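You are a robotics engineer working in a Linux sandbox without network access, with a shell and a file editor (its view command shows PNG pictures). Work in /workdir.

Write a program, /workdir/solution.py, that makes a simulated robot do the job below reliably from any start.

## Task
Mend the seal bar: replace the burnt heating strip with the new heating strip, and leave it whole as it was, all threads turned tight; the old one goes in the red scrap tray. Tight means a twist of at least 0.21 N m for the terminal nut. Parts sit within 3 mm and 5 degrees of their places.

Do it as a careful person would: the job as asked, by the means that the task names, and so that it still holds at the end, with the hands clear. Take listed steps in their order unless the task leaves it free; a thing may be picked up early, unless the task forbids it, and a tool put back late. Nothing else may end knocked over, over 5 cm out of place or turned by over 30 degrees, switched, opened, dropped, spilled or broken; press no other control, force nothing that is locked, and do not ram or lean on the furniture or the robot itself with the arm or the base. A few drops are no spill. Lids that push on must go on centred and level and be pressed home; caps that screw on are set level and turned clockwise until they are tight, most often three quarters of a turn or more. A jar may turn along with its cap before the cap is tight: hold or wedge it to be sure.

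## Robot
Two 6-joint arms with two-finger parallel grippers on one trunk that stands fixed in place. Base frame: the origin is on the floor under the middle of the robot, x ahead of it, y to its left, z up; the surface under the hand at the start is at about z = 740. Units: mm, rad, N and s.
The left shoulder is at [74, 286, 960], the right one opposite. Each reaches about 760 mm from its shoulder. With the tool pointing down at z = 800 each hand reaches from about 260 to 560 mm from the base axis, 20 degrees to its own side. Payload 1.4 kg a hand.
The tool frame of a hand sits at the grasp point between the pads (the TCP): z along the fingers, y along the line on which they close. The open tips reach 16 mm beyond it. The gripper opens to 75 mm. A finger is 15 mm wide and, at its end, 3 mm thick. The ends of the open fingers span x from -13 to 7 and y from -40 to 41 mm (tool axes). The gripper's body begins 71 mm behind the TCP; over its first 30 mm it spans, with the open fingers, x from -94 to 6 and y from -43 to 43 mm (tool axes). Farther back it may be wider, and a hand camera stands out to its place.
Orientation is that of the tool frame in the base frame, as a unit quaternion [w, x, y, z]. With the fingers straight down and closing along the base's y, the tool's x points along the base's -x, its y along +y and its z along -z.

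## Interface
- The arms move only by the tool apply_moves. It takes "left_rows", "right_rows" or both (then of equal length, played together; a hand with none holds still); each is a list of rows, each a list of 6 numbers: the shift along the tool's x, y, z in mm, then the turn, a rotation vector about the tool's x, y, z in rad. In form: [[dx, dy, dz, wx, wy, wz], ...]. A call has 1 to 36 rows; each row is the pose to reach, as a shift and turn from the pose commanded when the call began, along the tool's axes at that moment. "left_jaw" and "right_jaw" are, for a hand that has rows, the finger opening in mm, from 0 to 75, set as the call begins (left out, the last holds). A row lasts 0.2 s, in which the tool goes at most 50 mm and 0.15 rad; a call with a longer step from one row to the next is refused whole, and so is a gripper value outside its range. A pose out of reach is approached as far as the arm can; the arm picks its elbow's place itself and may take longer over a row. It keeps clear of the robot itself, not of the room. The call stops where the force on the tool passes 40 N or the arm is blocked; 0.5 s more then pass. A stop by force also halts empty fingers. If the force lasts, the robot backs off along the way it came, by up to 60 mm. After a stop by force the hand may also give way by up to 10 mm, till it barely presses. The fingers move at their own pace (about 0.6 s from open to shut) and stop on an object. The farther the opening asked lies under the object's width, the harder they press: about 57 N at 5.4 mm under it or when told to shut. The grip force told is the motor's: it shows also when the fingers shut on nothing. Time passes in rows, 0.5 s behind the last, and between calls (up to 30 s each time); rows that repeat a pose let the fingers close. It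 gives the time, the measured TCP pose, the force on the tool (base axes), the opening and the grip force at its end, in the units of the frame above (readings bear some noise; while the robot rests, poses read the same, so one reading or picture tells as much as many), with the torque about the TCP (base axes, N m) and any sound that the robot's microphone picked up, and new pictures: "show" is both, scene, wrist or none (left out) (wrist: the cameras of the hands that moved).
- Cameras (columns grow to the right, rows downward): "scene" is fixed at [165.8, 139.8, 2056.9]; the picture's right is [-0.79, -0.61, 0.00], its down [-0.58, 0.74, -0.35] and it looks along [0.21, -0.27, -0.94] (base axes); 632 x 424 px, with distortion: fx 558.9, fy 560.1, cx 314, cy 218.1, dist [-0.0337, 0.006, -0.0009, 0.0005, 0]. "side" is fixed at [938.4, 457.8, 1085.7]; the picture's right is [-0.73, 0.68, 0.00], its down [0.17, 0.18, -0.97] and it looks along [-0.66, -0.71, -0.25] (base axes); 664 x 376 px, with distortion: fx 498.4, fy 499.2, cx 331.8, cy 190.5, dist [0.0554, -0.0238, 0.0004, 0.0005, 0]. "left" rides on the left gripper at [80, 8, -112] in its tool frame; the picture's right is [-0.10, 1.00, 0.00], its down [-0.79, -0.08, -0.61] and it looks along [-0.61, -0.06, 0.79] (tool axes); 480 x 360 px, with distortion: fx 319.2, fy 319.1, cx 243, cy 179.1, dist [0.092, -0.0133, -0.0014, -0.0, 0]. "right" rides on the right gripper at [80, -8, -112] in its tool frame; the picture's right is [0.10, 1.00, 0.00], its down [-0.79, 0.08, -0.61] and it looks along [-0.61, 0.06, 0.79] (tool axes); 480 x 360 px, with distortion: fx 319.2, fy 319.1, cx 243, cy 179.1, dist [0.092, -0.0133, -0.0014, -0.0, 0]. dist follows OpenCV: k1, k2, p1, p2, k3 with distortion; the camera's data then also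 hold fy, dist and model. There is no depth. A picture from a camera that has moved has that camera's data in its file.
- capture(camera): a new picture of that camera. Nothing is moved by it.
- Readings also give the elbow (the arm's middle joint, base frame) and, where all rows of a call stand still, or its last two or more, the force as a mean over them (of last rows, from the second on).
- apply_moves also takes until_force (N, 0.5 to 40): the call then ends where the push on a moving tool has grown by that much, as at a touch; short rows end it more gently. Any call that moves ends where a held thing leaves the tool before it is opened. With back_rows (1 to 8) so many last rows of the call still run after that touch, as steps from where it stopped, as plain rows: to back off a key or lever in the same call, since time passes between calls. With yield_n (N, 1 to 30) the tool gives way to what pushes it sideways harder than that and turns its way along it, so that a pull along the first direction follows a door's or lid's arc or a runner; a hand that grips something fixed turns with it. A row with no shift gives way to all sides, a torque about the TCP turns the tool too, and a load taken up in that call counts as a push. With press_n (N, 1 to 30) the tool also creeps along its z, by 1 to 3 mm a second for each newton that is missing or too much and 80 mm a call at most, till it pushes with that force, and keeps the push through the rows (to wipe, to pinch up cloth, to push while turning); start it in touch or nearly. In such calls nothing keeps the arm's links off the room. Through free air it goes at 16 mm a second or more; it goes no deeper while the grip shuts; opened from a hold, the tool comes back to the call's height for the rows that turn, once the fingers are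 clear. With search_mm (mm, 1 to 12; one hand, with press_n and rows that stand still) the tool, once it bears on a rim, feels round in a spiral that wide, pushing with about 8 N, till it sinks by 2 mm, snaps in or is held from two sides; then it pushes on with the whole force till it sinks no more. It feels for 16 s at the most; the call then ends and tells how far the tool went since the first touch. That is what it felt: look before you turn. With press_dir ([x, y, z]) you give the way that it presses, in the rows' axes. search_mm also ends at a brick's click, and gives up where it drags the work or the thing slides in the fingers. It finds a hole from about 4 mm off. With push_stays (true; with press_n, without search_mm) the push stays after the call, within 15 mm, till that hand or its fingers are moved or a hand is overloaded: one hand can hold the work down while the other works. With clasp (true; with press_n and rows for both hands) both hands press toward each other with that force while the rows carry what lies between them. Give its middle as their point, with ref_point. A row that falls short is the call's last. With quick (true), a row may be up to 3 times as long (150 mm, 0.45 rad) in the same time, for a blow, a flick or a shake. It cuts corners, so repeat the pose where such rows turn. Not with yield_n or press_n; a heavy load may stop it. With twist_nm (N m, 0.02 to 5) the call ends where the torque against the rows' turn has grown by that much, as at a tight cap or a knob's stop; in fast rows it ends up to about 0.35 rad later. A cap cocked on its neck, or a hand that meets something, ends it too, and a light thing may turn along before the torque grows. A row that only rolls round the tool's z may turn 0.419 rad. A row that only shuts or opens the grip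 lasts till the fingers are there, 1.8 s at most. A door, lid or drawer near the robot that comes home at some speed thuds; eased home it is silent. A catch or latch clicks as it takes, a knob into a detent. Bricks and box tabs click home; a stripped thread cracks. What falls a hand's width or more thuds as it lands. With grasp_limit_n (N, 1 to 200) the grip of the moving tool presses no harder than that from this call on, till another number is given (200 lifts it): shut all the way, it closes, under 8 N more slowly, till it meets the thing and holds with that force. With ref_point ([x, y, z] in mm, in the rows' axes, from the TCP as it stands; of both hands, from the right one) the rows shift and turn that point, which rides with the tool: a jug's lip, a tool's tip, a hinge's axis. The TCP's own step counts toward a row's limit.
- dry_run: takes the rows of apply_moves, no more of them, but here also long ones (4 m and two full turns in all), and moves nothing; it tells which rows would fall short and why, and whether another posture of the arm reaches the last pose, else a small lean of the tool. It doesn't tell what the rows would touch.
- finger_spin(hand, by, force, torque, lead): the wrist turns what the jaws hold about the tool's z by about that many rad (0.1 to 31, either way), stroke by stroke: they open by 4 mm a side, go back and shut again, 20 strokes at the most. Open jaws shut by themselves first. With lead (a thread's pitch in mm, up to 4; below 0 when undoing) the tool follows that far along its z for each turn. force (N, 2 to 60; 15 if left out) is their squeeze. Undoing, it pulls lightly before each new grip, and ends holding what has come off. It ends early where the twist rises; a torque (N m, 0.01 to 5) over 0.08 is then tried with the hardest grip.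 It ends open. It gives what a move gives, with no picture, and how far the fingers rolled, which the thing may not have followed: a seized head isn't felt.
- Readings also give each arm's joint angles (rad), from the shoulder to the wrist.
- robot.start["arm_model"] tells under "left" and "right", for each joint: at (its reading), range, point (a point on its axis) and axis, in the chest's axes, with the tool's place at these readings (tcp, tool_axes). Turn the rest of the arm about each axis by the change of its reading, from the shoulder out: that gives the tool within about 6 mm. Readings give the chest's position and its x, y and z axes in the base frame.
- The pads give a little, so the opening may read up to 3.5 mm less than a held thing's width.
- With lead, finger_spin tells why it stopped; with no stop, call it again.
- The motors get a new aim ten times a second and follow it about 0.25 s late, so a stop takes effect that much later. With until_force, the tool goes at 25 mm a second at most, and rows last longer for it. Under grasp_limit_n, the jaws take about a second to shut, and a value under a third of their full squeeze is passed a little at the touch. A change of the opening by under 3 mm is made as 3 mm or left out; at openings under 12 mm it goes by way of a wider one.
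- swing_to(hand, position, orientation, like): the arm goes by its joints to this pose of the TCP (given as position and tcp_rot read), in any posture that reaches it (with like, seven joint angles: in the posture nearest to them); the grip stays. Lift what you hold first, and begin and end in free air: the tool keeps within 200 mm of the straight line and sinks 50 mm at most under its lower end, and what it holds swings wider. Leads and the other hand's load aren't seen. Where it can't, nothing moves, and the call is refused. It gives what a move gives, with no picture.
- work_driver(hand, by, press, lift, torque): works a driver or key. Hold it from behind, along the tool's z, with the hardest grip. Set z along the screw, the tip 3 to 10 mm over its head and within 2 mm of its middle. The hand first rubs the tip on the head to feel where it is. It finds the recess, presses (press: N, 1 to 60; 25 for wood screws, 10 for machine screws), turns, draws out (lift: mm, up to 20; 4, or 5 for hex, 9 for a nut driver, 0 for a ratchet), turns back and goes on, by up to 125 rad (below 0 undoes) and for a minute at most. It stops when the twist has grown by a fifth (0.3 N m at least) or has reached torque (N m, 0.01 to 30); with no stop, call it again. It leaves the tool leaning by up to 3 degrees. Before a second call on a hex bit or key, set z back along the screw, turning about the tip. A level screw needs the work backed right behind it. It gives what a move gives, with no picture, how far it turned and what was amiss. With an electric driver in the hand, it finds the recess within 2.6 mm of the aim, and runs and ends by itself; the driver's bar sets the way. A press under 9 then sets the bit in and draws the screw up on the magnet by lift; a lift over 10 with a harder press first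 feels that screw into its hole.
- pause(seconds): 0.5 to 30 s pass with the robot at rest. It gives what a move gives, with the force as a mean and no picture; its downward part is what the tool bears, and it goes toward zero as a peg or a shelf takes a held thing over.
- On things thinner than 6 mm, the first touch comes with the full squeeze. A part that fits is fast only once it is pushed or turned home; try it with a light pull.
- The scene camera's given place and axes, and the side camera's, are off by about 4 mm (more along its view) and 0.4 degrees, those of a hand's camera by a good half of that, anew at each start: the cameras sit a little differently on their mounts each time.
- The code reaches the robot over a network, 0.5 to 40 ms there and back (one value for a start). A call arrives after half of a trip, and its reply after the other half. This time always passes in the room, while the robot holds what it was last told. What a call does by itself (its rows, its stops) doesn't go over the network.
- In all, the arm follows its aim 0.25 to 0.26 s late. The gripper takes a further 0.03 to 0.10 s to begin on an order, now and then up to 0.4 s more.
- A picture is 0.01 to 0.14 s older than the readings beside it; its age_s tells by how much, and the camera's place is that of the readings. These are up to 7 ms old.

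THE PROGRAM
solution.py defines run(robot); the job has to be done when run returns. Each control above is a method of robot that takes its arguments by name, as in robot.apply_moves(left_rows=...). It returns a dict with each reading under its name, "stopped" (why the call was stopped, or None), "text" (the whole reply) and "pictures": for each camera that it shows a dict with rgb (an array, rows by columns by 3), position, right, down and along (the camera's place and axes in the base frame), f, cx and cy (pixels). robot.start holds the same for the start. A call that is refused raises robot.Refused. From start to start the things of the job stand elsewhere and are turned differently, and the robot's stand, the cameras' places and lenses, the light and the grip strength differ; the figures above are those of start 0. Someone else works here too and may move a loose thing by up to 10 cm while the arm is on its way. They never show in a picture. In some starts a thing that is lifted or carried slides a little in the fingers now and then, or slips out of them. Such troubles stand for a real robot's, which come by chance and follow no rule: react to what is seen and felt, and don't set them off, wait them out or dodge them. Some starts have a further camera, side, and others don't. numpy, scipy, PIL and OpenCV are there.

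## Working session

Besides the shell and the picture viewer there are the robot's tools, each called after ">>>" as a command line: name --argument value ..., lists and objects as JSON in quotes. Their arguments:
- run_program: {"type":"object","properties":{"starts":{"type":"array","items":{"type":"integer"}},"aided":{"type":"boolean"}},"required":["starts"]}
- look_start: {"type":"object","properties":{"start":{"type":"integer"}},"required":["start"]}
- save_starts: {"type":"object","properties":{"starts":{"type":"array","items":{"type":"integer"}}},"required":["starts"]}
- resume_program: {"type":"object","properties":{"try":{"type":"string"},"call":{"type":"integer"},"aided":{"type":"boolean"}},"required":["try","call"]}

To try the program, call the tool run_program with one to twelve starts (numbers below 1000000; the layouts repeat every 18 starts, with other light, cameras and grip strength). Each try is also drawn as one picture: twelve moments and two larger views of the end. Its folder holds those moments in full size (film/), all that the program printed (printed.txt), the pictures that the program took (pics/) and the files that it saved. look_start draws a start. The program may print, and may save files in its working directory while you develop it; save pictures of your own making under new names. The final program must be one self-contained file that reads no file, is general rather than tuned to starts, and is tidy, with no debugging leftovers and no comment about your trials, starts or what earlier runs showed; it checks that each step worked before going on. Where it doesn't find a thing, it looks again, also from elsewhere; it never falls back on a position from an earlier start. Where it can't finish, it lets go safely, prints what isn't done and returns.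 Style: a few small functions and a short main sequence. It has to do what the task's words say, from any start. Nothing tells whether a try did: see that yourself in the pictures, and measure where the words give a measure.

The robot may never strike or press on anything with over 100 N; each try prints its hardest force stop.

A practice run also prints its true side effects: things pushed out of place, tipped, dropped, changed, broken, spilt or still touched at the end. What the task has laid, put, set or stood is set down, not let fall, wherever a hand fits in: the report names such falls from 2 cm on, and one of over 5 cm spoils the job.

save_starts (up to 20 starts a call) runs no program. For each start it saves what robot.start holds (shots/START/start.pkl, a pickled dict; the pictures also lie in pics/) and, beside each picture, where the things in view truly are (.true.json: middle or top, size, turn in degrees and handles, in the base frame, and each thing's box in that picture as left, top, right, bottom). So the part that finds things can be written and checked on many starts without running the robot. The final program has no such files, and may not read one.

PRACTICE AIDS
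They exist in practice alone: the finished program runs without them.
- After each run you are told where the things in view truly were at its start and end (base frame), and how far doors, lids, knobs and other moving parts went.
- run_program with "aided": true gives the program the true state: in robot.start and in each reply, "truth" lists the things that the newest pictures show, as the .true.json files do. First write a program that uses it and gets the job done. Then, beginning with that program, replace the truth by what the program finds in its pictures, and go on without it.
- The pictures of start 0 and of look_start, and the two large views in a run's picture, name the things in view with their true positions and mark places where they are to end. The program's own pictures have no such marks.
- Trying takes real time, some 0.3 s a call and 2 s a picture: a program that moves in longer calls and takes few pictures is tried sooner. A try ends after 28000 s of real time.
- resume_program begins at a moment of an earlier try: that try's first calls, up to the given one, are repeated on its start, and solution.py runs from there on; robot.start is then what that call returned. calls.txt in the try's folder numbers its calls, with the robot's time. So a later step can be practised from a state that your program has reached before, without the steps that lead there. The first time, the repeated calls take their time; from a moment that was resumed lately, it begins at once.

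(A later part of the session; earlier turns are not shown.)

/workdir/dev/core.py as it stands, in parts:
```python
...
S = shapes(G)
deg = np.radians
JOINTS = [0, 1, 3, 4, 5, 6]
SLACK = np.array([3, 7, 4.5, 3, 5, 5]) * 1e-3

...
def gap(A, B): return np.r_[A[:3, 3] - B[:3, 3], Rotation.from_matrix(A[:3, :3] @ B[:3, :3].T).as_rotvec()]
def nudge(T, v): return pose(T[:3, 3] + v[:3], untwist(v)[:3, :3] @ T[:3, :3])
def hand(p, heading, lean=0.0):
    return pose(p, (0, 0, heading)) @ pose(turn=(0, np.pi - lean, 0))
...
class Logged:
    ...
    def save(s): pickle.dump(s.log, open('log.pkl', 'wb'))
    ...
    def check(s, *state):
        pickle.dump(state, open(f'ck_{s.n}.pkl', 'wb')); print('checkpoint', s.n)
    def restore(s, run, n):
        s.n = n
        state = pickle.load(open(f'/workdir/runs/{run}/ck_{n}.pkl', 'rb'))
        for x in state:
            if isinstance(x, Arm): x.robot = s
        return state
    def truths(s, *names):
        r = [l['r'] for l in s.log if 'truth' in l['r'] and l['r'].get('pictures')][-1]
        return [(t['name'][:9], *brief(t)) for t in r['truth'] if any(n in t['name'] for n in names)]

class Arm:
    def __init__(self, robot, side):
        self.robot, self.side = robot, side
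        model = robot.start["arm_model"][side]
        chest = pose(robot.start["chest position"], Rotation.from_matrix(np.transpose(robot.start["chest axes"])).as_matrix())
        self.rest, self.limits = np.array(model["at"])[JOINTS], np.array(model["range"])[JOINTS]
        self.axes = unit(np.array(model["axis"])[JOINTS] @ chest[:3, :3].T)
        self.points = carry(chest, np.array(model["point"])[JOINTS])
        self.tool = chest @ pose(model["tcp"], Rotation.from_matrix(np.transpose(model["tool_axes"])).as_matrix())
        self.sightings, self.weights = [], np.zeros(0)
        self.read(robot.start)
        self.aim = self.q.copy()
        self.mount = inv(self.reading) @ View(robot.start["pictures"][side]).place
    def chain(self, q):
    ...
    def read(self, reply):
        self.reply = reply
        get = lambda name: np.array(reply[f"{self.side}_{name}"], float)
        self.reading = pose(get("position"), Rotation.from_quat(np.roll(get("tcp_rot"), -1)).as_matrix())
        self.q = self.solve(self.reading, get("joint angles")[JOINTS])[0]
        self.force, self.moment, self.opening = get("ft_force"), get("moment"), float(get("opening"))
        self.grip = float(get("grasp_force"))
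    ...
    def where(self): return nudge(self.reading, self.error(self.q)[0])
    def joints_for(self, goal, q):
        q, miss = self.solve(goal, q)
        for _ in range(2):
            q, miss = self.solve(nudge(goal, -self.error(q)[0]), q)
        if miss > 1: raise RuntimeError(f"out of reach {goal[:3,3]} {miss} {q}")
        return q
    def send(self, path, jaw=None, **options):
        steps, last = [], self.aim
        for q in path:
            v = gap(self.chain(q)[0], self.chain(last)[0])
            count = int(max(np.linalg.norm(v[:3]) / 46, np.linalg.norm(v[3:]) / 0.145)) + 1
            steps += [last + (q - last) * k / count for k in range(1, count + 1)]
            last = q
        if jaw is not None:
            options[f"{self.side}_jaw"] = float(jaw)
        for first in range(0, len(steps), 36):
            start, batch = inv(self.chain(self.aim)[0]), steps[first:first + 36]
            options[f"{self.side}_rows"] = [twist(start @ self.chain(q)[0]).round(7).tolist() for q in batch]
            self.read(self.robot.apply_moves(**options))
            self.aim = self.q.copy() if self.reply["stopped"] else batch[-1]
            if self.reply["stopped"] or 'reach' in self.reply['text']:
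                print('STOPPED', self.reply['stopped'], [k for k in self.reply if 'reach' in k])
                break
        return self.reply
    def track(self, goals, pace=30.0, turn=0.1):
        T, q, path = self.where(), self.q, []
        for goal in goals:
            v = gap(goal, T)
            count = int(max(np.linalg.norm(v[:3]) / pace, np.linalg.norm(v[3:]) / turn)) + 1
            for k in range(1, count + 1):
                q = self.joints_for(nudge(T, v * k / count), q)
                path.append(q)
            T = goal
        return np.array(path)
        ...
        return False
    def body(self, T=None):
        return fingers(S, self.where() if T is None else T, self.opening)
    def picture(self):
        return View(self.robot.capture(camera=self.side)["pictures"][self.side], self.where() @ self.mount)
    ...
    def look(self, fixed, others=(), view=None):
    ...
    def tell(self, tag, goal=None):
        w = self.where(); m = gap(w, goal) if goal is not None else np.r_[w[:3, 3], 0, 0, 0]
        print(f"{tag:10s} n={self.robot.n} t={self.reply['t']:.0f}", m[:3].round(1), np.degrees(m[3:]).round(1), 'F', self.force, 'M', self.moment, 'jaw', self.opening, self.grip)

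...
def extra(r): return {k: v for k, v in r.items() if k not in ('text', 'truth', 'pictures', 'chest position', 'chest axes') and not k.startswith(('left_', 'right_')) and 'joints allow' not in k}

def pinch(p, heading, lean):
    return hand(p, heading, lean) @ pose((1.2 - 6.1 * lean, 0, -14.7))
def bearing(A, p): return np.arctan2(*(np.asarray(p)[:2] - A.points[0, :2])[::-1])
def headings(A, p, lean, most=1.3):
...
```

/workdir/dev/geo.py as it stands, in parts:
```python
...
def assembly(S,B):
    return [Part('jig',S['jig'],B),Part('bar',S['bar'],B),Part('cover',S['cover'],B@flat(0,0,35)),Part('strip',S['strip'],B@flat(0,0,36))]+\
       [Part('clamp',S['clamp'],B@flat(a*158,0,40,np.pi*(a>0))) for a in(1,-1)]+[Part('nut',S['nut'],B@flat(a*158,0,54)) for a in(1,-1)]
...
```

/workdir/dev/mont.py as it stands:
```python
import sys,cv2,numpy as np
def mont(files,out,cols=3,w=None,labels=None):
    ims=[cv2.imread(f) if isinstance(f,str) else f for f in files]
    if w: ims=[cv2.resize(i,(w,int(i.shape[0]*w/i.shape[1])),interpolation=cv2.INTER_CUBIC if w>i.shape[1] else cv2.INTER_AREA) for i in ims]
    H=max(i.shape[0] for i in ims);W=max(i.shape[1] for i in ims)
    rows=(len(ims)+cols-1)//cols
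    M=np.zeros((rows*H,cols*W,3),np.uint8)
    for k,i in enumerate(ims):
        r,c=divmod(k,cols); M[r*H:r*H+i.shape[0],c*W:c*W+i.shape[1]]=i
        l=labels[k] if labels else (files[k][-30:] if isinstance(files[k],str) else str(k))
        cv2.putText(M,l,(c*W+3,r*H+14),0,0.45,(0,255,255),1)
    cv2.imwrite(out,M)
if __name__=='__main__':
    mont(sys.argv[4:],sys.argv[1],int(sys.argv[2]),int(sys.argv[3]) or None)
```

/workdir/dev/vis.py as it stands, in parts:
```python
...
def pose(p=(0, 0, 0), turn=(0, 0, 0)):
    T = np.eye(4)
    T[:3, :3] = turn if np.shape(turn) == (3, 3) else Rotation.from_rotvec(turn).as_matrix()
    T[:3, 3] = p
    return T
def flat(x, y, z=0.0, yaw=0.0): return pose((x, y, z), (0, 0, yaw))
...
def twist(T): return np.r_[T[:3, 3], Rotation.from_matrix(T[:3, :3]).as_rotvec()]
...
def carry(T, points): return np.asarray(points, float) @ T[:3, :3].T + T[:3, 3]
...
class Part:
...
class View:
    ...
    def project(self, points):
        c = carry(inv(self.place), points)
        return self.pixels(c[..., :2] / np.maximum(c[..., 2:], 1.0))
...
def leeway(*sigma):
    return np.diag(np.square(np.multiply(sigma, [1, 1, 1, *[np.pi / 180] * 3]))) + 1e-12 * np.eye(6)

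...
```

>>> run_program --starts '[1,6,15]' --aided true

```text
start 1: the program crashed; ended at 0 s after 1 calls; force stops 0; side effects: none; picture: runs/009_start1/film.png
truly, at the start (base frame, mm): new heating strip middle [451.0, -179.0, 756.0], turned -130.0 degrees; non-stick cover middle [439.0, -64.0, 775.0], turned -135.0 degrees; end clamp middle [546.0, 42.0, 787.0], turned -135.0 degrees; end clamp middle [333.0, -171.0, 787.0], turned 45.0 degrees; terminal nut middle [551.0, 47.0, 802.0], turned -135.0 degrees; terminal nut middle [327.0, -176.0, 802.0], turned -135.0 degrees; scrap top [342.0, 28.0, 744.0], turned -135.0 degrees; red scrap tray middle [342.0, 28.0, 752.0], turned -135.0 degrees; seal bar middle [439.0, -64.0, 775.0], turned -135.0 degrees; strip rest middle [470.0, -195.0, 747.0], turned -130.0 degrees; figure six type block middle [81.0, -361.0, 761.0], turned -135.0 degrees; figure eight type block middle [128.0, -408.0, 761.0], turned -135.0 degrees; figure seven type block middle [175.0, -455.0, 761.0], turned -135.0 degrees; type tray middle [87.0, -402.0, 746.0], turned -135.0 degrees; leaflet middle [641.0, -307.0, 873.0], turned -131.0 degrees; figure two type block middle [93.0, -443.0, 761.0], turned -135.0 degrees
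truly, at the end (base frame, mm): new heating strip middle [451.0, -179.0, 756.0], turned -130.0 degrees; non-stick cover middle [439.0, -64.0, 775.0], turned -135.0 degrees; end clamp middle [546.0, 42.0, 787.0], turned -135.0 degrees; end clamp middle [333.0, -171.0, 787.0], turned 45.0 degrees; terminal nut middle [551.0, 47.0, 802.0], turned -135.0 degrees; terminal nut middle [327.0, -176.0, 802.0], turned -135.0 degrees; scrap top [342.0, 28.0, 744.0], turned -135.0 degrees; red scrap tray middle [342.0, 28.0, 752.0], turned -135.0 degrees; seal bar middle [439.0, -64.0, 775.0], turned -135.0 degrees; strip rest middle [470.0, -195.0, 747.0], turned -130.0 degrees; figure six type block middle [81.0, -361.0, 761.0], turned -135.0 degrees; figure eight type block middle [128.0, -408.0, 761.0], turned -135.0 degrees; figure seven type block middle [175.0, -455.0, 761.0], turned -135.0 degrees; type tray middle [87.0, -402.0, 746.0], turned -135.0 degrees; leaflet middle [641.0, -307.0, 873.0], turned -131.0 degrees; figure two type block middle [93.0, -443.0, 761.0], turned -135.0 degrees
Traceback (most recent call last):
  File "solution.py", line 9, in run
    L.send([L.solve(hand([250,400,950],.3),L.q)[0]])
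    ~~~~~~^^^^^^^^^^^^^^^^^^^^^^^^^^^^^^^^^^^^^^^^^^
  File "/workdir/dev/core.py", line 122, in send
    self.read(self.robot.apply_moves(**options))
              ~~~~~~~~~~~~~~~~~~~~~~^^^^^^^^^^^
  File "/workdir/dev/core.py", line 24, in f
    r = getattr(s.robot, name)(**kw); s.n += 1
Refused: row 1 steps farther than a row can; nothing moved

start 6: the program crashed; ended at 0 s after 1 calls; force stops 0; side effects: none; picture: runs/009_start6/film.png
truly, at the start (base frame, mm): new heating strip middle [537.0, -245.0, 756.0], turned -132.0 degrees; non-stick cover middle [510.0, -135.0, 775.0], turned -135.0 degrees; end clamp middle [616.0, -29.0, 787.0], turned -135.0 degrees; end clamp middle [403.0, -242.0, 787.0], turned 45.0 degrees; terminal nut middle [622.0, -23.0, 802.0], turned -135.0 degrees; terminal nut middle [398.0, -247.0, 802.0], turned -135.0 degrees; scrap top [457.0, 7.0, 744.0], turned -137.0 degrees; figure seven type block middle [245.0, -525.0, 761.0], turned -135.0 degrees; figure eight type block middle [199.0, -479.0, 761.0], turned -135.0 degrees; figure four type block middle [210.0, -561.0, 761.0], turned -135.0 degrees; figure two type block middle [163.0, -514.0, 761.0], turned -135.0 degrees; figure six type block middle [152.0, -432.0, 761.0], turned -135.0 degrees; slash type block middle [117.0, -467.0, 761.0], turned -135.0 degrees; type tray middle [158.0, -473.0, 746.0], turned -135.0 degrees; red scrap tray middle [457.0, 7.0, 752.0], turned -137.0 degrees; dash type block middle [105.0, -385.0, 761.0], turned -135.0 degrees
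truly, at the end (base frame, mm): new heating strip middle [537.0, -245.0, 756.0], turned -132.0 degrees; non-stick cover middle [510.0, -135.0, 775.0], turned -135.0 degrees; end clamp middle [616.0, -29.0, 787.0], turned -135.0 degrees; end clamp middle [403.0, -242.0, 787.0], turned 45.0 degrees; terminal nut middle [622.0, -23.0, 802.0], turned -135.0 degrees; terminal nut middle [398.0, -247.0, 802.0], turned -135.0 degrees; scrap top [457.0, 7.0, 744.0], turned -137.0 degrees; figure seven type block middle [245.0, -525.0, 761.0], turned -135.0 degrees; figure eight type block middle [199.0, -479.0, 761.0], turned -135.0 degrees; figure four type block middle [210.0, -561.0, 761.0], turned -135.0 degrees; figure two type block middle [163.0, -514.0, 761.0], turned -135.0 degrees; figure six type block middle [152.0, -432.0, 761.0], turned -135.0 degrees; slash type block middle [117.0, -467.0, 761.0], turned -135.0 degrees; type tray middle [158.0, -473.0, 746.0], turned -135.0 degrees; red scrap tray middle [457.0, 7.0, 752.0], turned -137.0 degrees; dash type block middle [105.0, -385.0, 761.0], turned -135.0 degrees
Traceback (most recent call last):
  File "solution.py", line 9, in run
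    L.send([L.solve(hand([250,400,950],.3),L.q)[0]])
    ~~~~~~^^^^^^^^^^^^^^^^^^^^^^^^^^^^^^^^^^^^^^^^^^
  File "/workdir/dev/core.py", line 122, in send
    self.read(self.robot.apply_moves(**options))
              ~~~~~~~~~~~~~~~~~~~~~~^^^^^^^^^^^
  File "/workdir/dev/core.py", line 24, in f
    r = getattr(s.robot, name)(**kw); s.n += 1
Refused: row 1 steps farther than a row can; nothing moved

start 15: the program crashed; ended at 0 s after 1 calls; force stops 0; side effects: none; picture: runs/009_start15/film.png
truly, at the start (base frame, mm): new heating strip middle [596.0, -240.0, 756.0], turned -127.0 degrees; non-stick cover middle [474.0, -171.0, 775.0], turned -135.0 degrees; end clamp middle [581.0, -64.0, 787.0], turned -135.0 degrees; end clamp middle [368.0, -277.0, 787.0], turned 45.0 degrees; terminal nut middle [586.0, -59.0, 802.0], turned -135.0 degrees; terminal nut middle [363.0, -282.0, 802.0], turned -135.0 degrees; burnt heating strip middle [474.0, -171.0, 778.0], turned -135.0 degrees; scrap top [456.0, -1.0, 744.0], turned -130.0 degrees; seal bar middle [474.0, -171.0, 775.0], turned -135.0 degrees; red scrap tray middle [456.0, -1.0, 752.0], turned -130.0 degrees; strip rest middle [616.0, -255.0, 747.0], turned -127.0 degrees; figure six type block middle [117.0, -467.0, 761.0], turned -135.0 degrees; figure eight type block middle [163.0, -514.0, 761.0], turned -135.0 degrees; figure seven type block middle [210.0, -561.0, 761.0], turned -135.0 degrees; type tray middle [122.0, -508.0, 746.0], turned -135.0 degrees; figure two type block middle [128.0, -549.0, 761.0], turned -135.0 degrees
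truly, at the end (base frame, mm): new heating strip middle [596.0, -240.0, 756.0], turned -127.0 degrees; non-stick cover middle [474.0, -171.0, 775.0], turned -135.0 degrees; end clamp middle [581.0, -64.0, 787.0], turned -135.0 degrees; end clamp middle [368.0, -277.0, 787.0], turned 45.0 degrees; terminal nut middle [586.0, -59.0, 802.0], turned -135.0 degrees; terminal nut middle [363.0, -282.0, 802.0], turned -135.0 degrees; burnt heating strip middle [474.0, -171.0, 778.0], turned -135.0 degrees; scrap top [456.0, -1.0, 744.0], turned -130.0 degrees; seal bar middle [474.0, -171.0, 775.0], turned -135.0 degrees; red scrap tray middle [456.0, -1.0, 752.0], turned -130.0 degrees; strip rest middle [616.0, -255.0, 747.0], turned -127.0 degrees; figure six type block middle [117.0, -467.0, 761.0], turned -135.0 degrees; figure eight type block middle [163.0, -514.0, 761.0], turned -135.0 degrees; figure seven type block middle [210.0, -561.0, 761.0], turned -135.0 degrees; type tray middle [122.0, -508.0, 746.0], turned -135.0 degrees; figure two type block middle [128.0, -549.0, 761.0], turned -135.0 degrees
Traceback (most recent call last):
  File "solution.py", line 9, in run
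    L.send([L.solve(hand([250,400,950],.3),L.q)[0]])
    ~~~~~~^^^^^^^^^^^^^^^^^^^^^^^^^^^^^^^^^^^^^^^^^^
  File "/workdir/dev/core.py", line 122, in send
    self.read(self.robot.apply_moves(**options))
              ~~~~~~~~~~~~~~~~~~~~~~^^^^^^^^^^^
  File "/workdir/dev/core.py", line 24, in f
    r = getattr(s.robot, name)(**kw); s.n += 1
Refused: row 1 steps farther than a row can; nothing moved
```

```bash
cd /workdir/dev; cat > t13.py <<'E'
from core import *
import glob
for f in sorted(glob.glob('../runs/009_*/id.pkl')):
    D=pickle.load(open(f,'rb'));print(f)
    for r in (220,330,430,520,620):
        d=[x for x in D if x[0]==r]
        lag=np.array([x[4]-x[5] for x in d])*1e3;step=np.array([x[4]-x[3] for x in d])*1e3
        s=[]
        for j in range(6):
            m=np.abs(step[:,j])>(22 if j==1 else 14)
            if m.sum()<4: s.append('      -        ');continue
            X=np.c_[np.sign(step[m,j]),np.ones(m.sum())];c=np.linalg.lstsq(X,lag[m,j],rcond=None)[0]
            s.append('%4.1f %+5.1f ±%.1f'%(*c,np.std(lag[m,j]-X@c)))
        print(r,*s,sep=' | ')
E
python t13.py
```

```text
(no output)
```

```bash
cd /workdir/dev; python - <<'E'
s=open('core.py').read()
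a=s.index("        steps, last = [], self.aim");b=s.index("        if jaw is not None:")
s=s[:a]+'''        steps = []
        for q in path:
            steps += self.split(steps[-1] if steps else self.aim, q)
'''+s[b:]
s=s.replace("    def send(self","""    def split(self, a, b):
        v = gap(self.chain(a)[0], self.chain(b)[0])
        if np.linalg.norm(v[:3]) < 48 and np.linalg.norm(v[3:]) < 0.148:
            return [b]
        return self.split(a, (a + b) / 2) + self.split((a + b) / 2, b)
    def send(self""")
open('core.py','w').write(s)
E
```

```text
(no output)
```

>>> run_program --starts '[1,6,15]' --aided true

```text
start 1: the program ran to its end; ended at 148 s after 136 calls; force stops 0; side effects: none; picture: runs/010_start1/film.png
truly, at the start (base frame, mm): new heating strip middle [451.0, -179.0, 756.0], turned -130.0 degrees; non-stick cover middle [439.0, -64.0, 775.0], turned -135.0 degrees; end clamp middle [546.0, 42.0, 787.0], turned -135.0 degrees; end clamp middle [333.0, -171.0, 787.0], turned 45.0 degrees; terminal nut middle [551.0, 47.0, 802.0], turned -135.0 degrees; terminal nut middle [327.0, -176.0, 802.0], turned -135.0 degrees; scrap top [342.0, 28.0, 744.0], turned -135.0 degrees; red scrap tray middle [342.0, 28.0, 752.0], turned -135.0 degrees; seal bar middle [439.0, -64.0, 775.0], turned -135.0 degrees; strip rest middle [470.0, -195.0, 747.0], turned -130.0 degrees; figure six type block middle [81.0, -361.0, 761.0], turned -135.0 degrees; figure eight type block middle [128.0, -408.0, 761.0], turned -135.0 degrees; figure seven type block middle [175.0, -455.0, 761.0], turned -135.0 degrees; type tray middle [87.0, -402.0, 746.0], turned -135.0 degrees; leaflet middle [641.0, -307.0, 873.0], turned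 -131.0 degrees; figure two type block middle [93.0, -443.0, 761.0], turned -135.0 degrees
truly, at the end (base frame, mm): new heating strip middle [451.0, -179.0, 756.0], turned -130.0 degrees; non-stick cover middle [439.0, -64.0, 775.0], turned -135.0 degrees; end clamp middle [546.0, 42.0, 787.0], turned -135.0 degrees; end clamp middle [333.0, -171.0, 787.0], turned 45.0 degrees; terminal nut middle [551.0, 47.0, 802.0], turned -135.0 degrees; terminal nut middle [327.0, -176.0, 802.0], turned -135.0 degrees; scrap top [342.0, 28.0, 744.0], turned -135.0 degrees; seal bar middle [439.0, -64.0, 775.0], turned -135.0 degrees; strip rest middle [470.0, -195.0, 747.0], turned -130.0 degrees; leaflet middle [641.0, -307.0, 873.0], turned -131.0 degrees; red scrap tray middle [342.0, 28.0, 752.0], turned -135.0 degrees

start 6: the program ran to its end; ended at 146 s after 136 calls; force stops 0; side effects: none; picture: runs/010_start6/film.png
truly, at the start (base frame, mm): new heating strip middle [537.0, -245.0, 756.0], turned -132.0 degrees; non-stick cover middle [510.0, -135.0, 775.0], turned -135.0 degrees; end clamp middle [616.0, -29.0, 787.0], turned -135.0 degrees; end clamp middle [403.0, -242.0, 787.0], turned 45.0 degrees; terminal nut middle [622.0, -23.0, 802.0], turned -135.0 degrees; terminal nut middle [398.0, -247.0, 802.0], turned -135.0 degrees; scrap top [457.0, 7.0, 744.0], turned -137.0 degrees; figure seven type block middle [245.0, -525.0, 761.0], turned -135.0 degrees; figure eight type block middle [199.0, -479.0, 761.0], turned -135.0 degrees; figure four type block middle [210.0, -561.0, 761.0], turned -135.0 degrees; figure two type block middle [163.0, -514.0, 761.0], turned -135.0 degrees; figure six type block middle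 [152.0, -432.0, 761.0], turned -135.0 degrees; slash type block middle [117.0, -467.0, 761.0], turned -135.0 degrees; type tray middle [158.0, -473.0, 746.0], turned -135.0 degrees; red scrap tray middle [457.0, 7.0, 752.0], turned -137.0 degrees; dash type block middle [105.0, -385.0, 761.0], turned -135.0 degrees
truly, at the end (base frame, mm): new heating strip middle [537.0, -245.0, 756.0], turned -132.0 degrees; non-stick cover middle [510.0, -135.0, 775.0], turned -135.0 degrees; end clamp middle [616.0, -29.0, 787.0], turned -135.0 degrees; end clamp middle [403.0, -242.0, 787.0], turned 45.0 degrees; terminal nut middle [622.0, -23.0, 802.0], turned -135.0 degrees; terminal nut middle [398.0, -247.0, 802.0], turned -135.0 degrees; scrap top [457.0, 7.0, 744.0], turned -137.0 degrees; seal bar middle [510.0, -135.0, 775.0], turned -135.0 degrees; red scrap tray middle [457.0, 7.0, 752.0], turned -137.0 degrees; strip rest middle [556.0, -261.0, 747.0], turned -132.0 degrees; leaflet middle [760.0, -387.0, 873.0], turned -135.0 degrees

start 15: the program ran to its end; ended at 145 s after 136 calls; force stops 0; side effects: none; picture: runs/010_start15/film.png
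truly, at the start (base frame, mm): new heating strip middle [596.0, -240.0, 756.0], turned -127.0 degrees; non-stick cover middle [474.0, -171.0, 775.0], turned -135.0 degrees; end clamp middle [581.0, -64.0, 787.0], turned -135.0 degrees; end clamp middle [368.0, -277.0, 787.0], turned 45.0 degrees; terminal nut middle [586.0, -59.0, 802.0], turned -135.0 degrees; terminal nut middle [363.0, -282.0, 802.0], turned -135.0 degrees; burnt heating strip middle [474.0, -171.0, 778.0], turned -135.0 degrees; scrap top [456.0, -1.0, 744.0], turned -130.0 degrees; seal bar middle [474.0, -171.0, 775.0], turned -135.0 degrees; red scrap tray middle [456.0, -1.0, 752.0], turned -130.0 degrees; strip rest middle [616.0, -255.0, 747.0], turned -127.0 degrees; figure six type block middle [117.0, -467.0, 761.0], turned -135.0 degrees; figure eight type block middle [163.0, -514.0, 761.0], turned -135.0 degrees; figure seven type block middle [210.0, -561.0, 761.0], turned -135.0 degrees; type tray middle [122.0, -508.0, 746.0], turned -135.0 degrees; figure two type block middle [128.0, -549.0, 761.0], turned -135.0 degrees
truly, at the end (base frame, mm): new heating strip middle [596.0, -240.0, 756.0], turned -127.0 degrees; non-stick cover middle [474.0, -171.0, 775.0], turned -135.0 degrees; end clamp middle [581.0, -64.0, 787.0], turned -135.0 degrees; end clamp middle [368.0, -277.0, 787.0], turned 45.0 degrees; terminal nut middle [586.0, -59.0, 802.0], turned -135.0 degrees; terminal nut middle [363.0, -282.0, 802.0], turned -135.0 degrees; burnt heating strip middle [474.0, -171.0, 778.0], turned -135.0 degrees; scrap top [456.0, -1.0, 744.0], turned -130.0 degrees; red scrap tray middle [456.0, -1.0, 752.0], turned -130.0 degrees; seal bar middle [474.0, -171.0, 775.0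], turned -135.0 degrees; strip rest middle [616.0, -255.0, 747.0], turned -127.0 degrees; leaflet middle [731.0, -411.0, 873.0], turned -134.0 degrees
```

```bash
cd /workdir/dev; sed -i 's/009_/010_/' t13.py; python t13.py
```

```text
../runs/010_start1/id.pkl
220 |  3.4  +0.2 ±1.5 |  9.1  -2.6 ±3.4 |  8.0  +0.0 ±3.5 |  6.1  -0.2 ±2.8 |       -         |  6.3  +0.8 ±2.7
330 |  3.3  -1.1 ±1.2 | 13.0  -3.8 ±2.7 |  7.6  -0.2 ±3.7 |  4.4  -0.2 ±3.4 |       -         |  6.3  +0.6 ±2.5
430 |  3.4  -0.6 ±0.9 | 15.4  -3.4 ±3.3 |  6.7  +0.9 ±5.9 |  4.7  +0.5 ±4.0 |       -         |  4.9  -0.3 ±2.5
520 |  3.4  -0.2 ±1.9 | 14.9  -2.5 ±2.4 |  7.7  -0.2 ±4.3 |  6.3  -1.3 ±4.0 |  6.3  +0.6 ±2.1 |  6.7  +0.1 ±2.5
620 |  3.1  +1.0 ±1.6 | 17.8  -2.5 ±3.3 |  8.9  -1.5 ±5.6 |  8.9  +0.6 ±4.9 |  5.6  +1.6 ±3.2 |  6.5  +0.4 ±2.3
../runs/010_start15/id.pkl
220 |  3.0  -0.4 ±1.7 |  7.4  -2.7 ±2.6 |  6.9  +0.6 ±3.2 |  4.5  -0.5 ±3.2 |       -         |  4.9  +2.1 ±3.1
330 |  3.5  -0.8 ±0.9 | 13.1  -3.4 ±2.4 |  7.1  +0.7 ±3.5 |  3.8  -0.1 ±3.3 |       -         |  4.5  +1.3 ±2.0
430 |  3.6  -1.0 ±1.3 | 13.7  -5.0 ±5.5 |  4.5  +2.6 ±7.8 |  1.8  +0.9 ±5.8 |       -         |  4.4  +1.7 ±1.9
520 |  3.4  -0.3 ±1.3 | 13.6  -4.5 ±3.0 |  6.8  +0.8 ±4.8 |  6.3  -0.3 ±5.6 |  6.1  +0.7 ±3.3 |  5.1  +1.8 ±2.1
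620 |  3.2  -0.5 ±1.0 | 17.2  -3.1 ±4.4 |  7.1  -0.7 ±6.3 |  7.3  +0.8 ±5.8 |  4.9  +0.1 ±2.3 |  4.9  +1.9 ±2.1
../runs/010_start6/id.pkl
220 |  4.1  -1.2 ±2.1 |  8.1  -1.0 ±3.5 |  5.9  -0.5 ±3.1 |  5.2  -1.1 ±3.1 |       -         |  5.0  -0.1 ±3.7
330 |  3.7  -0.5 ±1.0 | 12.4  -1.4 ±2.6 |  7.4  -0.6 ±3.4 |  4.9  +0.4 ±3.3 |       -         |  5.5  +0.1 ±2.3
430 |  4.3  -0.3 ±1.8 | 13.7  -2.9 ±3.1 |  4.7  -2.1 ±5.7 |  2.6  +0.6 ±3.5 |       -         |  3.8  -0.2 ±2.5
520 |  3.7  -0.4 ±1.7 | 14.6  -5.6 ±3.4 |  7.2  +0.8 ±4.6 |  6.8  -0.6 ±4.1 |  5.5  -0.5 ±3.1 |  5.8  +0.2 ±1.9
620 |  3.7  +0.5 ±1.5 | 19.9  +0.5 ±5.8 | 10.5  -7.2 ±11.9 |  9.3  +2.6 ±7.8 |  5.2  +0.2 ±3.0 |  4.7  +1.1 ±1.5
```

```bash
cd /workdir/dev; cat > t14.py <<'E'
from core import *
from mont import mont
import glob
ims=[]
for k in range(18):
    st=pickle.load(open(f'../shots/{k}/start.pkl','rb'))
    v=View(st['pictures']['scene'])
    X,Y=np.meshgrid(np.arange(850,-50,-2.5),np.arange(450,-600,-2.5),indexing='ij')
    px=v.project(np.stack([X,Y,X*0+740],-1).reshape(-1,3)).reshape(*X.shape,2).astype(np.float32)
    im=cv2.remap(v.pic['rgb'][...,::-1].copy(),px,None,cv2.INTER_LINEAR)
    im=(255*(im/255.)**.7).astype(np.uint8)
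    for y in (300,-300): cv2.circle(im,(int((450-y)/2.5),int((850-60)/2.5)),int(480/2.5),(0,255,255),1)
    cv2.putText(im,str(k),(5,20),0,.7,(0,255,255),2)
    ims.append(im)
    T=json.load(open(glob.glob(f'../shots/{k}/pics/*scene.true.json')[0]))
    allT={}
    for f in glob.glob(f'../shots/{k}/pics/*.true.json'):
        d=json.load(open(f));d=d if isinstance(d,list) else d.get('things',d)
        for t in d: allT[t['name']]=t
    print(k,*[(n[:7],allT[n].get('centre',allT[n].get('middle')),allT[n].get('yaw')) for n in ('seal bar','red scrap tray','new heating strip','strip rest') if n in allT])
cv2.imwrite('../view/lay_a.png',np.vstack([np.hstack(ims[i:i+3]) for i in (0,3,6)]))
cv2.imwrite('../view/lay_b.png',np.vstack([np.hstack(ims[i:i+3]) for i in (9,12,15)]))
E
python t14.py | sed 's/\.0//g'
```

```text
0 ('seal ba', [439, -206, 775], -135) ('red scr', [377, -72, 752], -139) ('new hea', [526, -239, 756], -132) ('strip r', [544, -256, 747], -132)
1 ('seal ba', [439, -64, 775], -135) ('red scr', [342, 28, 752], -135) ('new hea', [451, -179, 756], -130) ('strip r', [470, -195, 747], -130)
2 ('seal ba', [368, -135, 775], -135) ('red scr', [300, -38, 752], -140) ('new hea', [434, -194, 756], -136) ('strip r', [452, -212, 747], -136)
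3 ('seal ba', [368, -206, 775], -135) ('red scr', [294, -117, 752], -142) ('new hea', [423, -275, 756], -139) ('strip r', [440, -294, 747], -139)
4 ('seal ba', [368, -135, 775], -135) ('red scr', [215, -108, 752], -142) ('new hea', [443, -176, 756], -134) ('strip r', [461, -194, 747], -134)
5 ('seal ba', [356, 115, 775], -90) ('red scr', [238, -4, 752], -79) ('new hea', [436, 104, 756], -92) ('strip r', [461, 104, 747], -92)
6 ('red scr', [457, 7, 752], -137) ('new hea', [537, -245, 756], -132)
7 ('seal ba', [368, -135, 775], -135) ('red scr', [362, 19, 752], -142) ('new hea', [416, -196, 756], -134) ('strip r', [434, -214, 747], -134)
8 ('seal ba', [439, -64, 775], -135) ('red scr', [409, 74, 752], -138) ('new hea', [470, -163, 756], -134) ('strip r', [488, -181, 747], -134)
9 ('seal ba', [368, -206, 775], -135) ('red scr', [343, -47, 752], -142) ('new hea', [503, -250, 756], -136) ('strip r', [520, -267, 747], -136)
10 ('seal ba', [406, -35, 775], -90) ('red scr', [296, -76, 752], -90) ('new hea', [484, 61, 756], -90) ('strip r', [509, 61, 747], -90)
11 ('seal ba', [439, -64, 775], -135) ('red scr', [276, -32, 752], -132) ('new hea', [492, -128, 756], -137) ('strip r', [509, -146, 747], -137)
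12 ('seal ba', [506, -35, 775], -90) ('red scr', [370, -81, 752], -90) ('new hea', [603, 47, 756], -78) ('strip r', [628, 52, 747], -78)
13 ('seal ba', [439, -135, 775], -135) ('red scr', [316, -110, 752], -131) ('new hea', [494, -194, 756], -137) ('strip r', [511, -213, 747], -137)
14 ('seal ba', [439, -64, 775], -135) ('red scr', [326, -19, 752], -140) ('new hea', [541, -97, 756], -142) ('strip r', [557, -117, 747], -142)
15 ('seal ba', [474, -171, 775], -135) ('red scr', [456, -1, 752], -130) ('new hea', [596, -240, 756], -127) ('strip r', [616, -255, 747], -127)
16 ('seal ba', [368, -206, 775], -135) ('red scr', [359, -60, 752], -137) ('new hea', [479, -227, 756], -141) ('strip r', [495, -247, 747], -141)
17 ('seal ba', [368, -135, 775], -135) ('red scr', [309, -32, 752], -131) ('new hea', [405, -215, 756], -137) ('strip r', [422, -233, 747], -137)
```

View /workdir/view/lay_a.png

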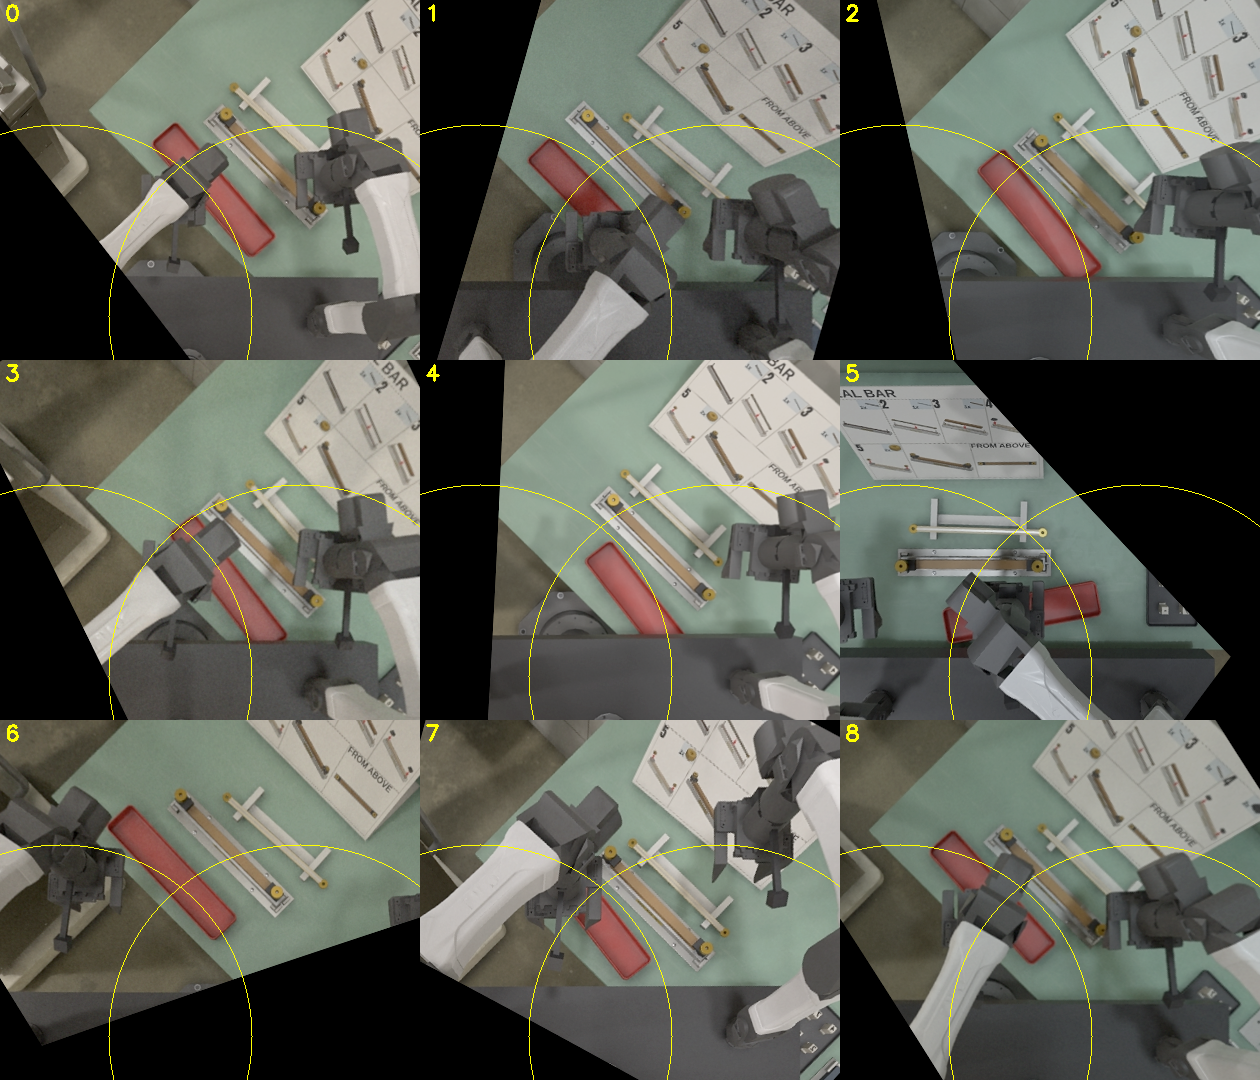

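View /workdir/view/lay_b.png

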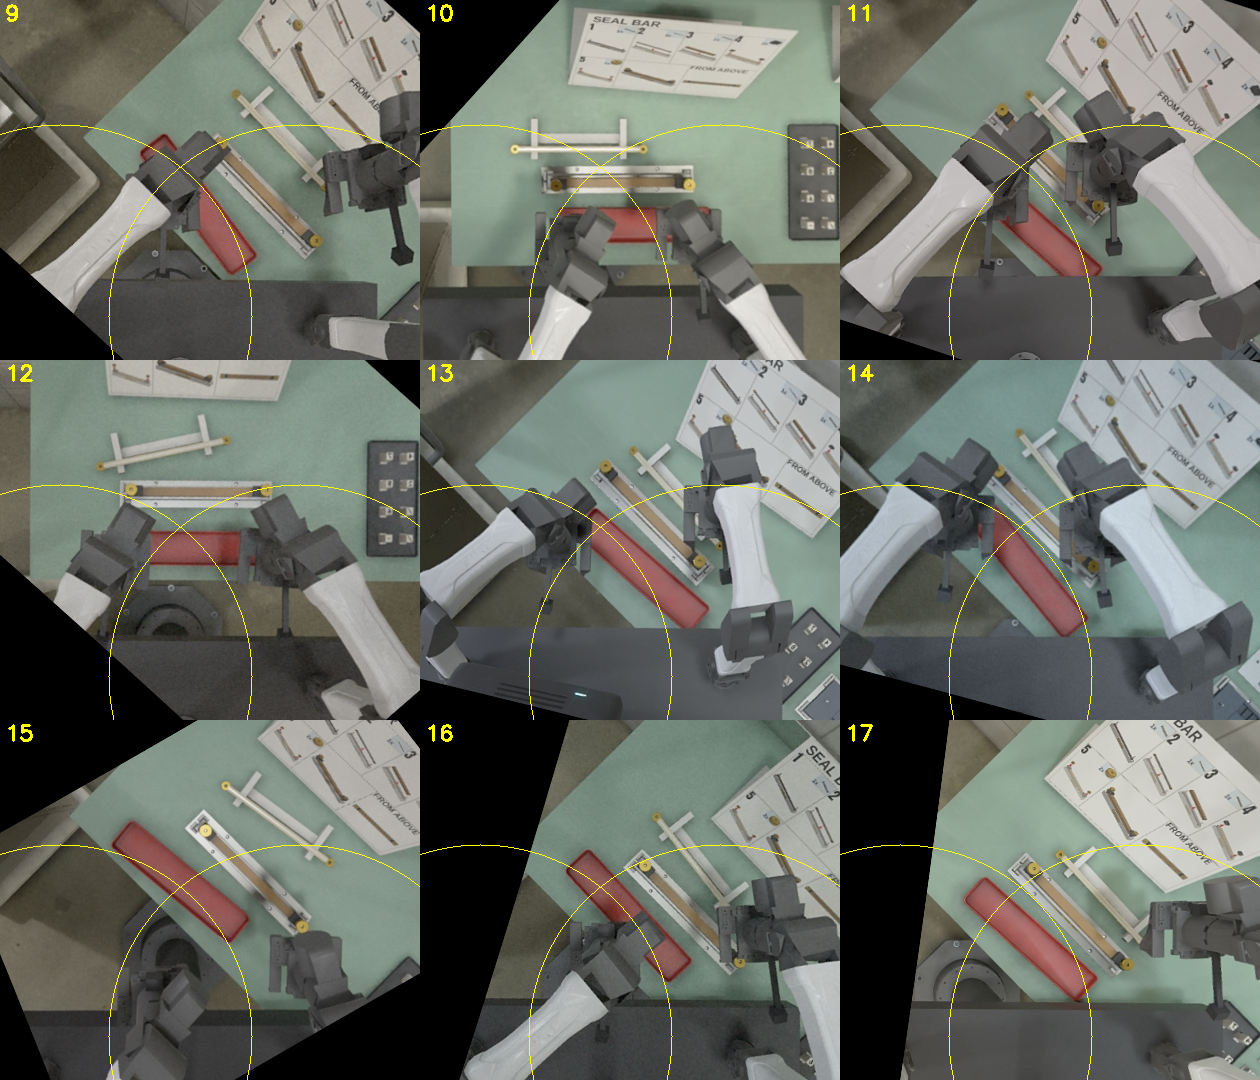

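```bash
cd /workdir/dev; python - <<'E'
s=open('core.py').read()
s=s.replace("SLACK = np.array([3, 7, 4.5, 3, 5, 5]) * 1e-3","PLAY = 0.003")
s=s.replace("        self.read(robot.start)\n","        self.link, self.bias = robot.start[f'{side}_joint angles'][0], np.zeros(6)\n        self.read(robot.start)\n")
s=s.replace("""        self.force, self.moment""","""        self.link = self.q[0] = np.clip(self.link, self.q[0] - PLAY, self.q[0] + PLAY)
        self.reading = self.chain(self.q)[0]
        self.force, self.moment""")
s=s.replace("""            self.read(self.robot.apply_moves(**options))
""","""            for q in batch:
                self.link = np.clip(self.link, q[0] - 2 * PLAY, q[0] + 2 * PLAY)
            self.read(self.robot.apply_moves(**options))
""")
a=s.index("    def track(self");b=s.index("    def body(self")
s=s[:a]+'''    def swung(self, T):
        "The bearing of a pose from the shoulder, and the pose swung back to bearing zero."
        angle = bearing(self, T[:3, 3])
        return angle, flat(0, 0, 0, -angle) @ flat(*-self.points[0]) @ T
    def track(self, goals, pace, turn):
        T, q, path = self.where(), self.q, []
        for goal in goals:
            (a, start), (b, end), v = self.swung(T), self.swung(goal), gap(goal, T)
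            count = int(max(np.linalg.norm(v[:3]) / pace, np.linalg.norm(v[3:]) / turn)) + 1
            for k in np.arange(1, count + 1) / count:
                q = self.joints_for(flat(*self.points[0], a + (b - a) * k) @ nudge(start, gap(end, start) * k), q)
                path.append(q)
            T = goal
        return np.array(path)
    def slack(self):
        reach = np.linalg.norm(self.reading[:2, 3] - self.points[0, :2])
        return np.array([6.5, 3 + 0.025 * reach, 7, 5, 5.7, 5.3]) * 1e-3
    def led(self, path):
        "Adds to each joint the lead that its friction asks for."
        slack = self.slack()
        lead, last, out = np.clip(self.aim - self.bias - self.q, -slack, slack), self.q, []
        for q in path:
            lead = np.clip(lead + (q - last) / 0.0015 * slack, -slack, slack)
            out.append(q + lead + self.bias); last = q
        return out
    def move(self, *goals, pace=35.0, turn=0.13, wait=False, **options):
        path = self.track(goals, pace, turn)
        self.send([self.aim] * wait + self.led(path), **options)
        return path[-1]
    def goto(self, *goals, within=None, talk=False, **options):
        for k in range(4):
            before = self.q
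            target = self.move(*goals, **options)
            self.bias += 0.2 * np.clip(target - self.q, -0.006, 0.006) * (np.abs(self.q - before) > 0.004)
            miss, goals = gap(self.where(), goals[-1]), goals[-1:]
            if talk: print('   goto', miss[:3].round(1), np.degrees(miss[3:]).round(1), 'bias', (self.bias * 1e3).round(1))
            if within is None or np.linalg.norm(miss[:3] / within) < 1:
                break
'''+s[b:]
s=s.replace("            if isinstance(x, Arm): x.robot = s","            if isinstance(x, Arm):\n                x.robot = s\n                if not hasattr(x,'link'): x.link,x.bias=x.q[0],np.zeros(6)")
open('core.py','w').write(s)
E
cat > ../solution.py <<'E'
import sys,os,time
sys.path.insert(0,'/workdir/dev')
from core import *
def run(robot):
    robot=Logged(robot)
    try:
        A,B=robot.restore('007_start4',76)
        parts=assembly(S,B)
        del parts[7]
        parts[5].place=parts[5].place@flat(0,0,0,deg(-11))
        P=carry(B,[-158,0,0])
        lean=deg(30);mid,half=headings(A,P+[0,0,60],lean,1.19)
        for p,h,l in (((215,-108,759),38,0),((257,-247,815),90,0),((150,-300,800),0,0)):
            r=robot.dry_run(right_rows=[twist(inv(A.reading)@hand(p,deg(h),deg(l))).tolist()]);print(r)
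        nut=Part('nut',S['nut'],None)
        A.goto(pinch(P+[0,0,84],mid+half,lean),talk=True)
        grip=inv(pinch(P+[0,0,10.5],mid,lean))@flat(*P)
        def see():
            nonlocal grip
            nut.place=A.where()@grip
            v=A.look(parts[:2],parts[2:]+[nut]);T=A.where()
            nut.place=T@grip
            m,share,_=fit(v,[nut],parts+A.body(),pose(nut.place[:3,3],T[:3,:3]),leeway(2,.3,2,.5,3,.1))
            nut.place=m@nut.place;grip=inv(T)@nut.place
            print('  nut at',(nut.place[:3,3]-P).round(1),'tilt',np.degrees(nut.place[:2,2]).round(1),'grip',grip[:3,3].round(1),round(share,2))
        see()
        yaw=np.arctan2(nut.place[1,0],nut.place[0,0])
        at=lambda z,a=0:flat(*(P+[0,0,z]),yaw+a)@inv(grip)
        A.goto(at(69),within=np.array([1,1,2]),talk=True);see()
        A.move(at(56),pace=2.5);see()
        z=60
        for k in range(19):
            push=3 if k==0 else 0
            slow=k>=14
            arc=[at(z-push-.4*(i+1)/18,-2*half*(i+1)/18) if k==0 else pinch(P+[0,0,z+7-.4*(i+1)/18],mid+half-2*half*(i+1)/18,lean) for i in range(18)]
            if not slow:
                A.move(*arc,turn=.14,jaw=15,wait=k>0);A.tell('turned',arc[-1])
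            else:
                robot.check(A,B)
                for i,T in enumerate(arc):
                    A.move(T,turn=.07,jaw=15,wait=i==0);A.tell('  step',T)
                    if extra(A.reply).keys()-{'t','stopped'}: print(extra(A.reply))
                    if i%6==5: A.picture();print('     ',robot.truths('clamp','nut'))
                if k==16: break
            z-=2*half/6.283
            arc=[pinch(P+[0,0,z+7+min(5,i*2.5,(18-i)*1.5)],mid-half+half*2*i/18,lean) for i in range(19)]
            A.move(*arc,turn=.14,jaw=40,wait=True);A.tell('back',arc[-1])
            if k%3==0 or slow: A.picture();print('     ',robot.truths('clamp','nut'))
    finally:
        robot.save()
E
```

```text
(no output)
```

>>> resume_program --try "007_start4" --call 76 --aided true

```text
start 4: the program ran to its end; ended at 388 s after 112 calls; force stops 0; side effects: sb nut is still touched; picture: runs/011_start4/film.png
truly, at the start (base frame, mm): new heating strip middle [443.0, -176.0, 756.0], turned -134.0 degrees; non-stick cover middle [368.0, -135.0, 775.0], turned -135.0 degrees; end clamp middle [475.0, -29.0, 787.0], turned -135.0 degrees; end clamp middle [262.0, -242.0, 787.0], turned 45.0 degrees; terminal nut middle [480.0, -23.0, 802.0], turned -135.0 degrees; terminal nut middle [257.0, -247.0, 802.0], turned -135.0 degrees; scrap top [215.0, -108.0, 744.0], turned -142.0 degrees; seal bar middle [368.0, -135.0, 775.0], turned -135.0 degrees; red scrap tray middle [215.0, -108.0, 752.0], turned -142.0 degrees; strip rest middle [461.0, -194.0, 747.0], turned -134.0 degrees; leaflet middle [606.0, -345.0, 873.0], turned -132.0 degrees; figure seven type block middle [104.0, -525.0, 761.0], turned -135.0 degrees; type tray middle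 [16.0, -473.0, 746.0], turned -135.0 degrees; figure two type block middle [22.0, -514.0, 761.0], turned -135.0 degrees; figure four type block middle [68.0, -561.0, 761.0], turned -135.0 degrees
truly, at the end (base frame, mm): new heating strip middle [443.0, -176.0, 756.0], turned -134.0 degrees; non-stick cover middle [368.0, -135.0, 775.0], turned -135.0 degrees; end clamp middle [473.0, -27.0, 787.0], turned -143.0 degrees; end clamp middle [262.0, -241.0, 787.0], turned 45.0 degrees; terminal nut middle [480.0, -23.0, 802.0], turned -54.0 degrees; terminal nut middle [256.0, -246.0, 802.0], turned -135.0 degrees; burnt heating strip middle [368.0, -135.0, 778.0], turned -135.0 degrees; scrap top [215.0, -108.0, 744.0], turned -142.0 degrees; seal bar middle [368.0, -135.0, 775.0], turned -135.0 degrees; strip rest middle [461.0, -194.0, 747.0], turned -134.0 degrees; red scrap tray middle [215.0, -108.0, 752.0], turned -142.0 degrees; leaflet middle [606.0, -345.0, 873.0], turned -132.0 degrees
 0.11 0.1 ] jaw 26.6 50.0
  step     n=169 t=370 [ 0.3  1.5 -1.1] [0.2 0.2 0.4] F [-1.1 -0.8 -0.5] M [0.01 0.15 0.05] jaw 26.6 49.7
  step     n=170 t=371 [ 0.5  1.6 -0.9] [ 0.2 -0.1  1.1] F [ 3.3  1.  -0.9] M [0.14 0.05 0.11] jaw 26.6 49.5
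  step     n=171 t=372 [ 0.4  1.9 -0.9] [ 0.2 -0.1  1.4] F [ 4.2  1.7 -1. ] M [0.08 0.03 0.22] jaw 26.6 49.9
  step     n=172 t=373 [ 0.5  1.6 -0.7] [-0.2 -0.6  2. ] F [ 4.3  0.6 -0.1] M [0.16 0.04 0.33] jaw 26.6 50.3
  step     n=173 t=374 [ 0.3  1.5 -0.7] [-0.3 -0.5  2.5] F [ 4.9  0.1 -0.4] M [0.06 0.03 0.5 ] jaw 26.6 49.7
      [('end clamp', [473.0, -27.0, 787.0], -143.0, 0), ('end clamp', [261.0, -241.0, 787.0], 45.0, 0), ('terminal ', [480.0, -23.0, 802.0], -40.0, 0), ('terminal ', [256.0, -246.0, 802.0], -135.0, 0)]
  step     n=175 t=375 [ 0.3  1.2 -0.6] [-0.4 -0.8  3.3] F [ 3.8  1.1 -2. ] M [0.05 0.11 0.58] jaw 26.6 50.1
  step     n=176 t=377 [ 0.8  1.4 -0.9] [-0.4 -0.7  2.7] F [ 1.6 -0.7 -0.2] M [0.05 0.05 0.44] jaw 26.8 49.8
  step     n=177 t=378 [ 0.8  1.2 -0.7] [-0.2 -0.3  1.6] F [ 4.   1.2 -0.6] M [-0.04 -0.01  0.25] jaw 26.6 50.2
  step     n=178 t=379 [ 0.5  0.4 -0.8] [-0.5 -0.5  2.3] F [-1.8 -3.1 -2.7] M [ 0.08 -0.04  0.44] jaw 26.2 50.0
  step     n=179 t=380 [ 0.2  0.7 -1. ] [-1.  -0.1  4. ] F [-0.7 -1.8 -0.4] M [0.   0.06 0.69] jaw 26.2 50.6
  step     n=180 t=381 [ 0.   0.4 -1.3] [-1.1  0.3  3.2] F [-3.6 -5.6  1.2] M [0.12 0.01 0.65] jaw 26.8 49.8
      [('end clamp', [473.0, -27.0, 787.0], -143.0, 1), ('end clamp', [261.0, -241.0, 787.0], 45.0, 1), ('terminal ', [479.0, -23.0, 802.0], -52.0, 1), ('terminal ', [256.0, -246.0, 802.0], -135.0, 1)]
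  step     n=182 t=382 [-0.3  0.4 -1.1] [-0.5 -0.   2.3] F [-0.7 -2.9 -0.5] M [0.04 0.09 0.35] jaw 26.8 49.4
  step     n=183 t=384 [-0.1  0.4 -1.3] [-0.7  0.5  1.3] F [-2.5 -4.5  0.1] M [ 0.15 -0.01  0.29] jaw 26.4 49.9
  step     n=184 t=385 [-0.1  0.4 -1.5] [-1.   0.4  2.9] F [-2.3 -3.7  0.6] M [-0.01  0.21  0.58] jaw 26.2 50.2
  step     n=185 t=386 [-1.   0.8 -1.4] [-0.8  0.6  3.2] F [-1.7 -3.4 -1. ] M [-0.05  0.16  0.53] jaw 26.7 50.4
  step     n=186 t=387 [-1.5  1.  -1.5] [-0.5  0.9  1.9] F [-1.6 -1.9 -0.6] M [0.05 0.12 0.32] jaw 26.8 49.6
  step     n=187 t=388 [-1.   0.9 -1.5] [-0.2  0.7  0.9] F [-4.4 -5.  -2.2] M [ 0.21 -0.07  0.23] jaw 26.4 49.6
      [('end clamp', [473.0, -27.0, 787.0], -143.0, 0), ('end clamp', [262.0, -241.0, 787.0], 45.0, 0), ('terminal ', [480.0, -23.0, 802.0], -54.0, 0), ('terminal ', [256.0, -246.0, 802.0], -135.0, 0)]
```

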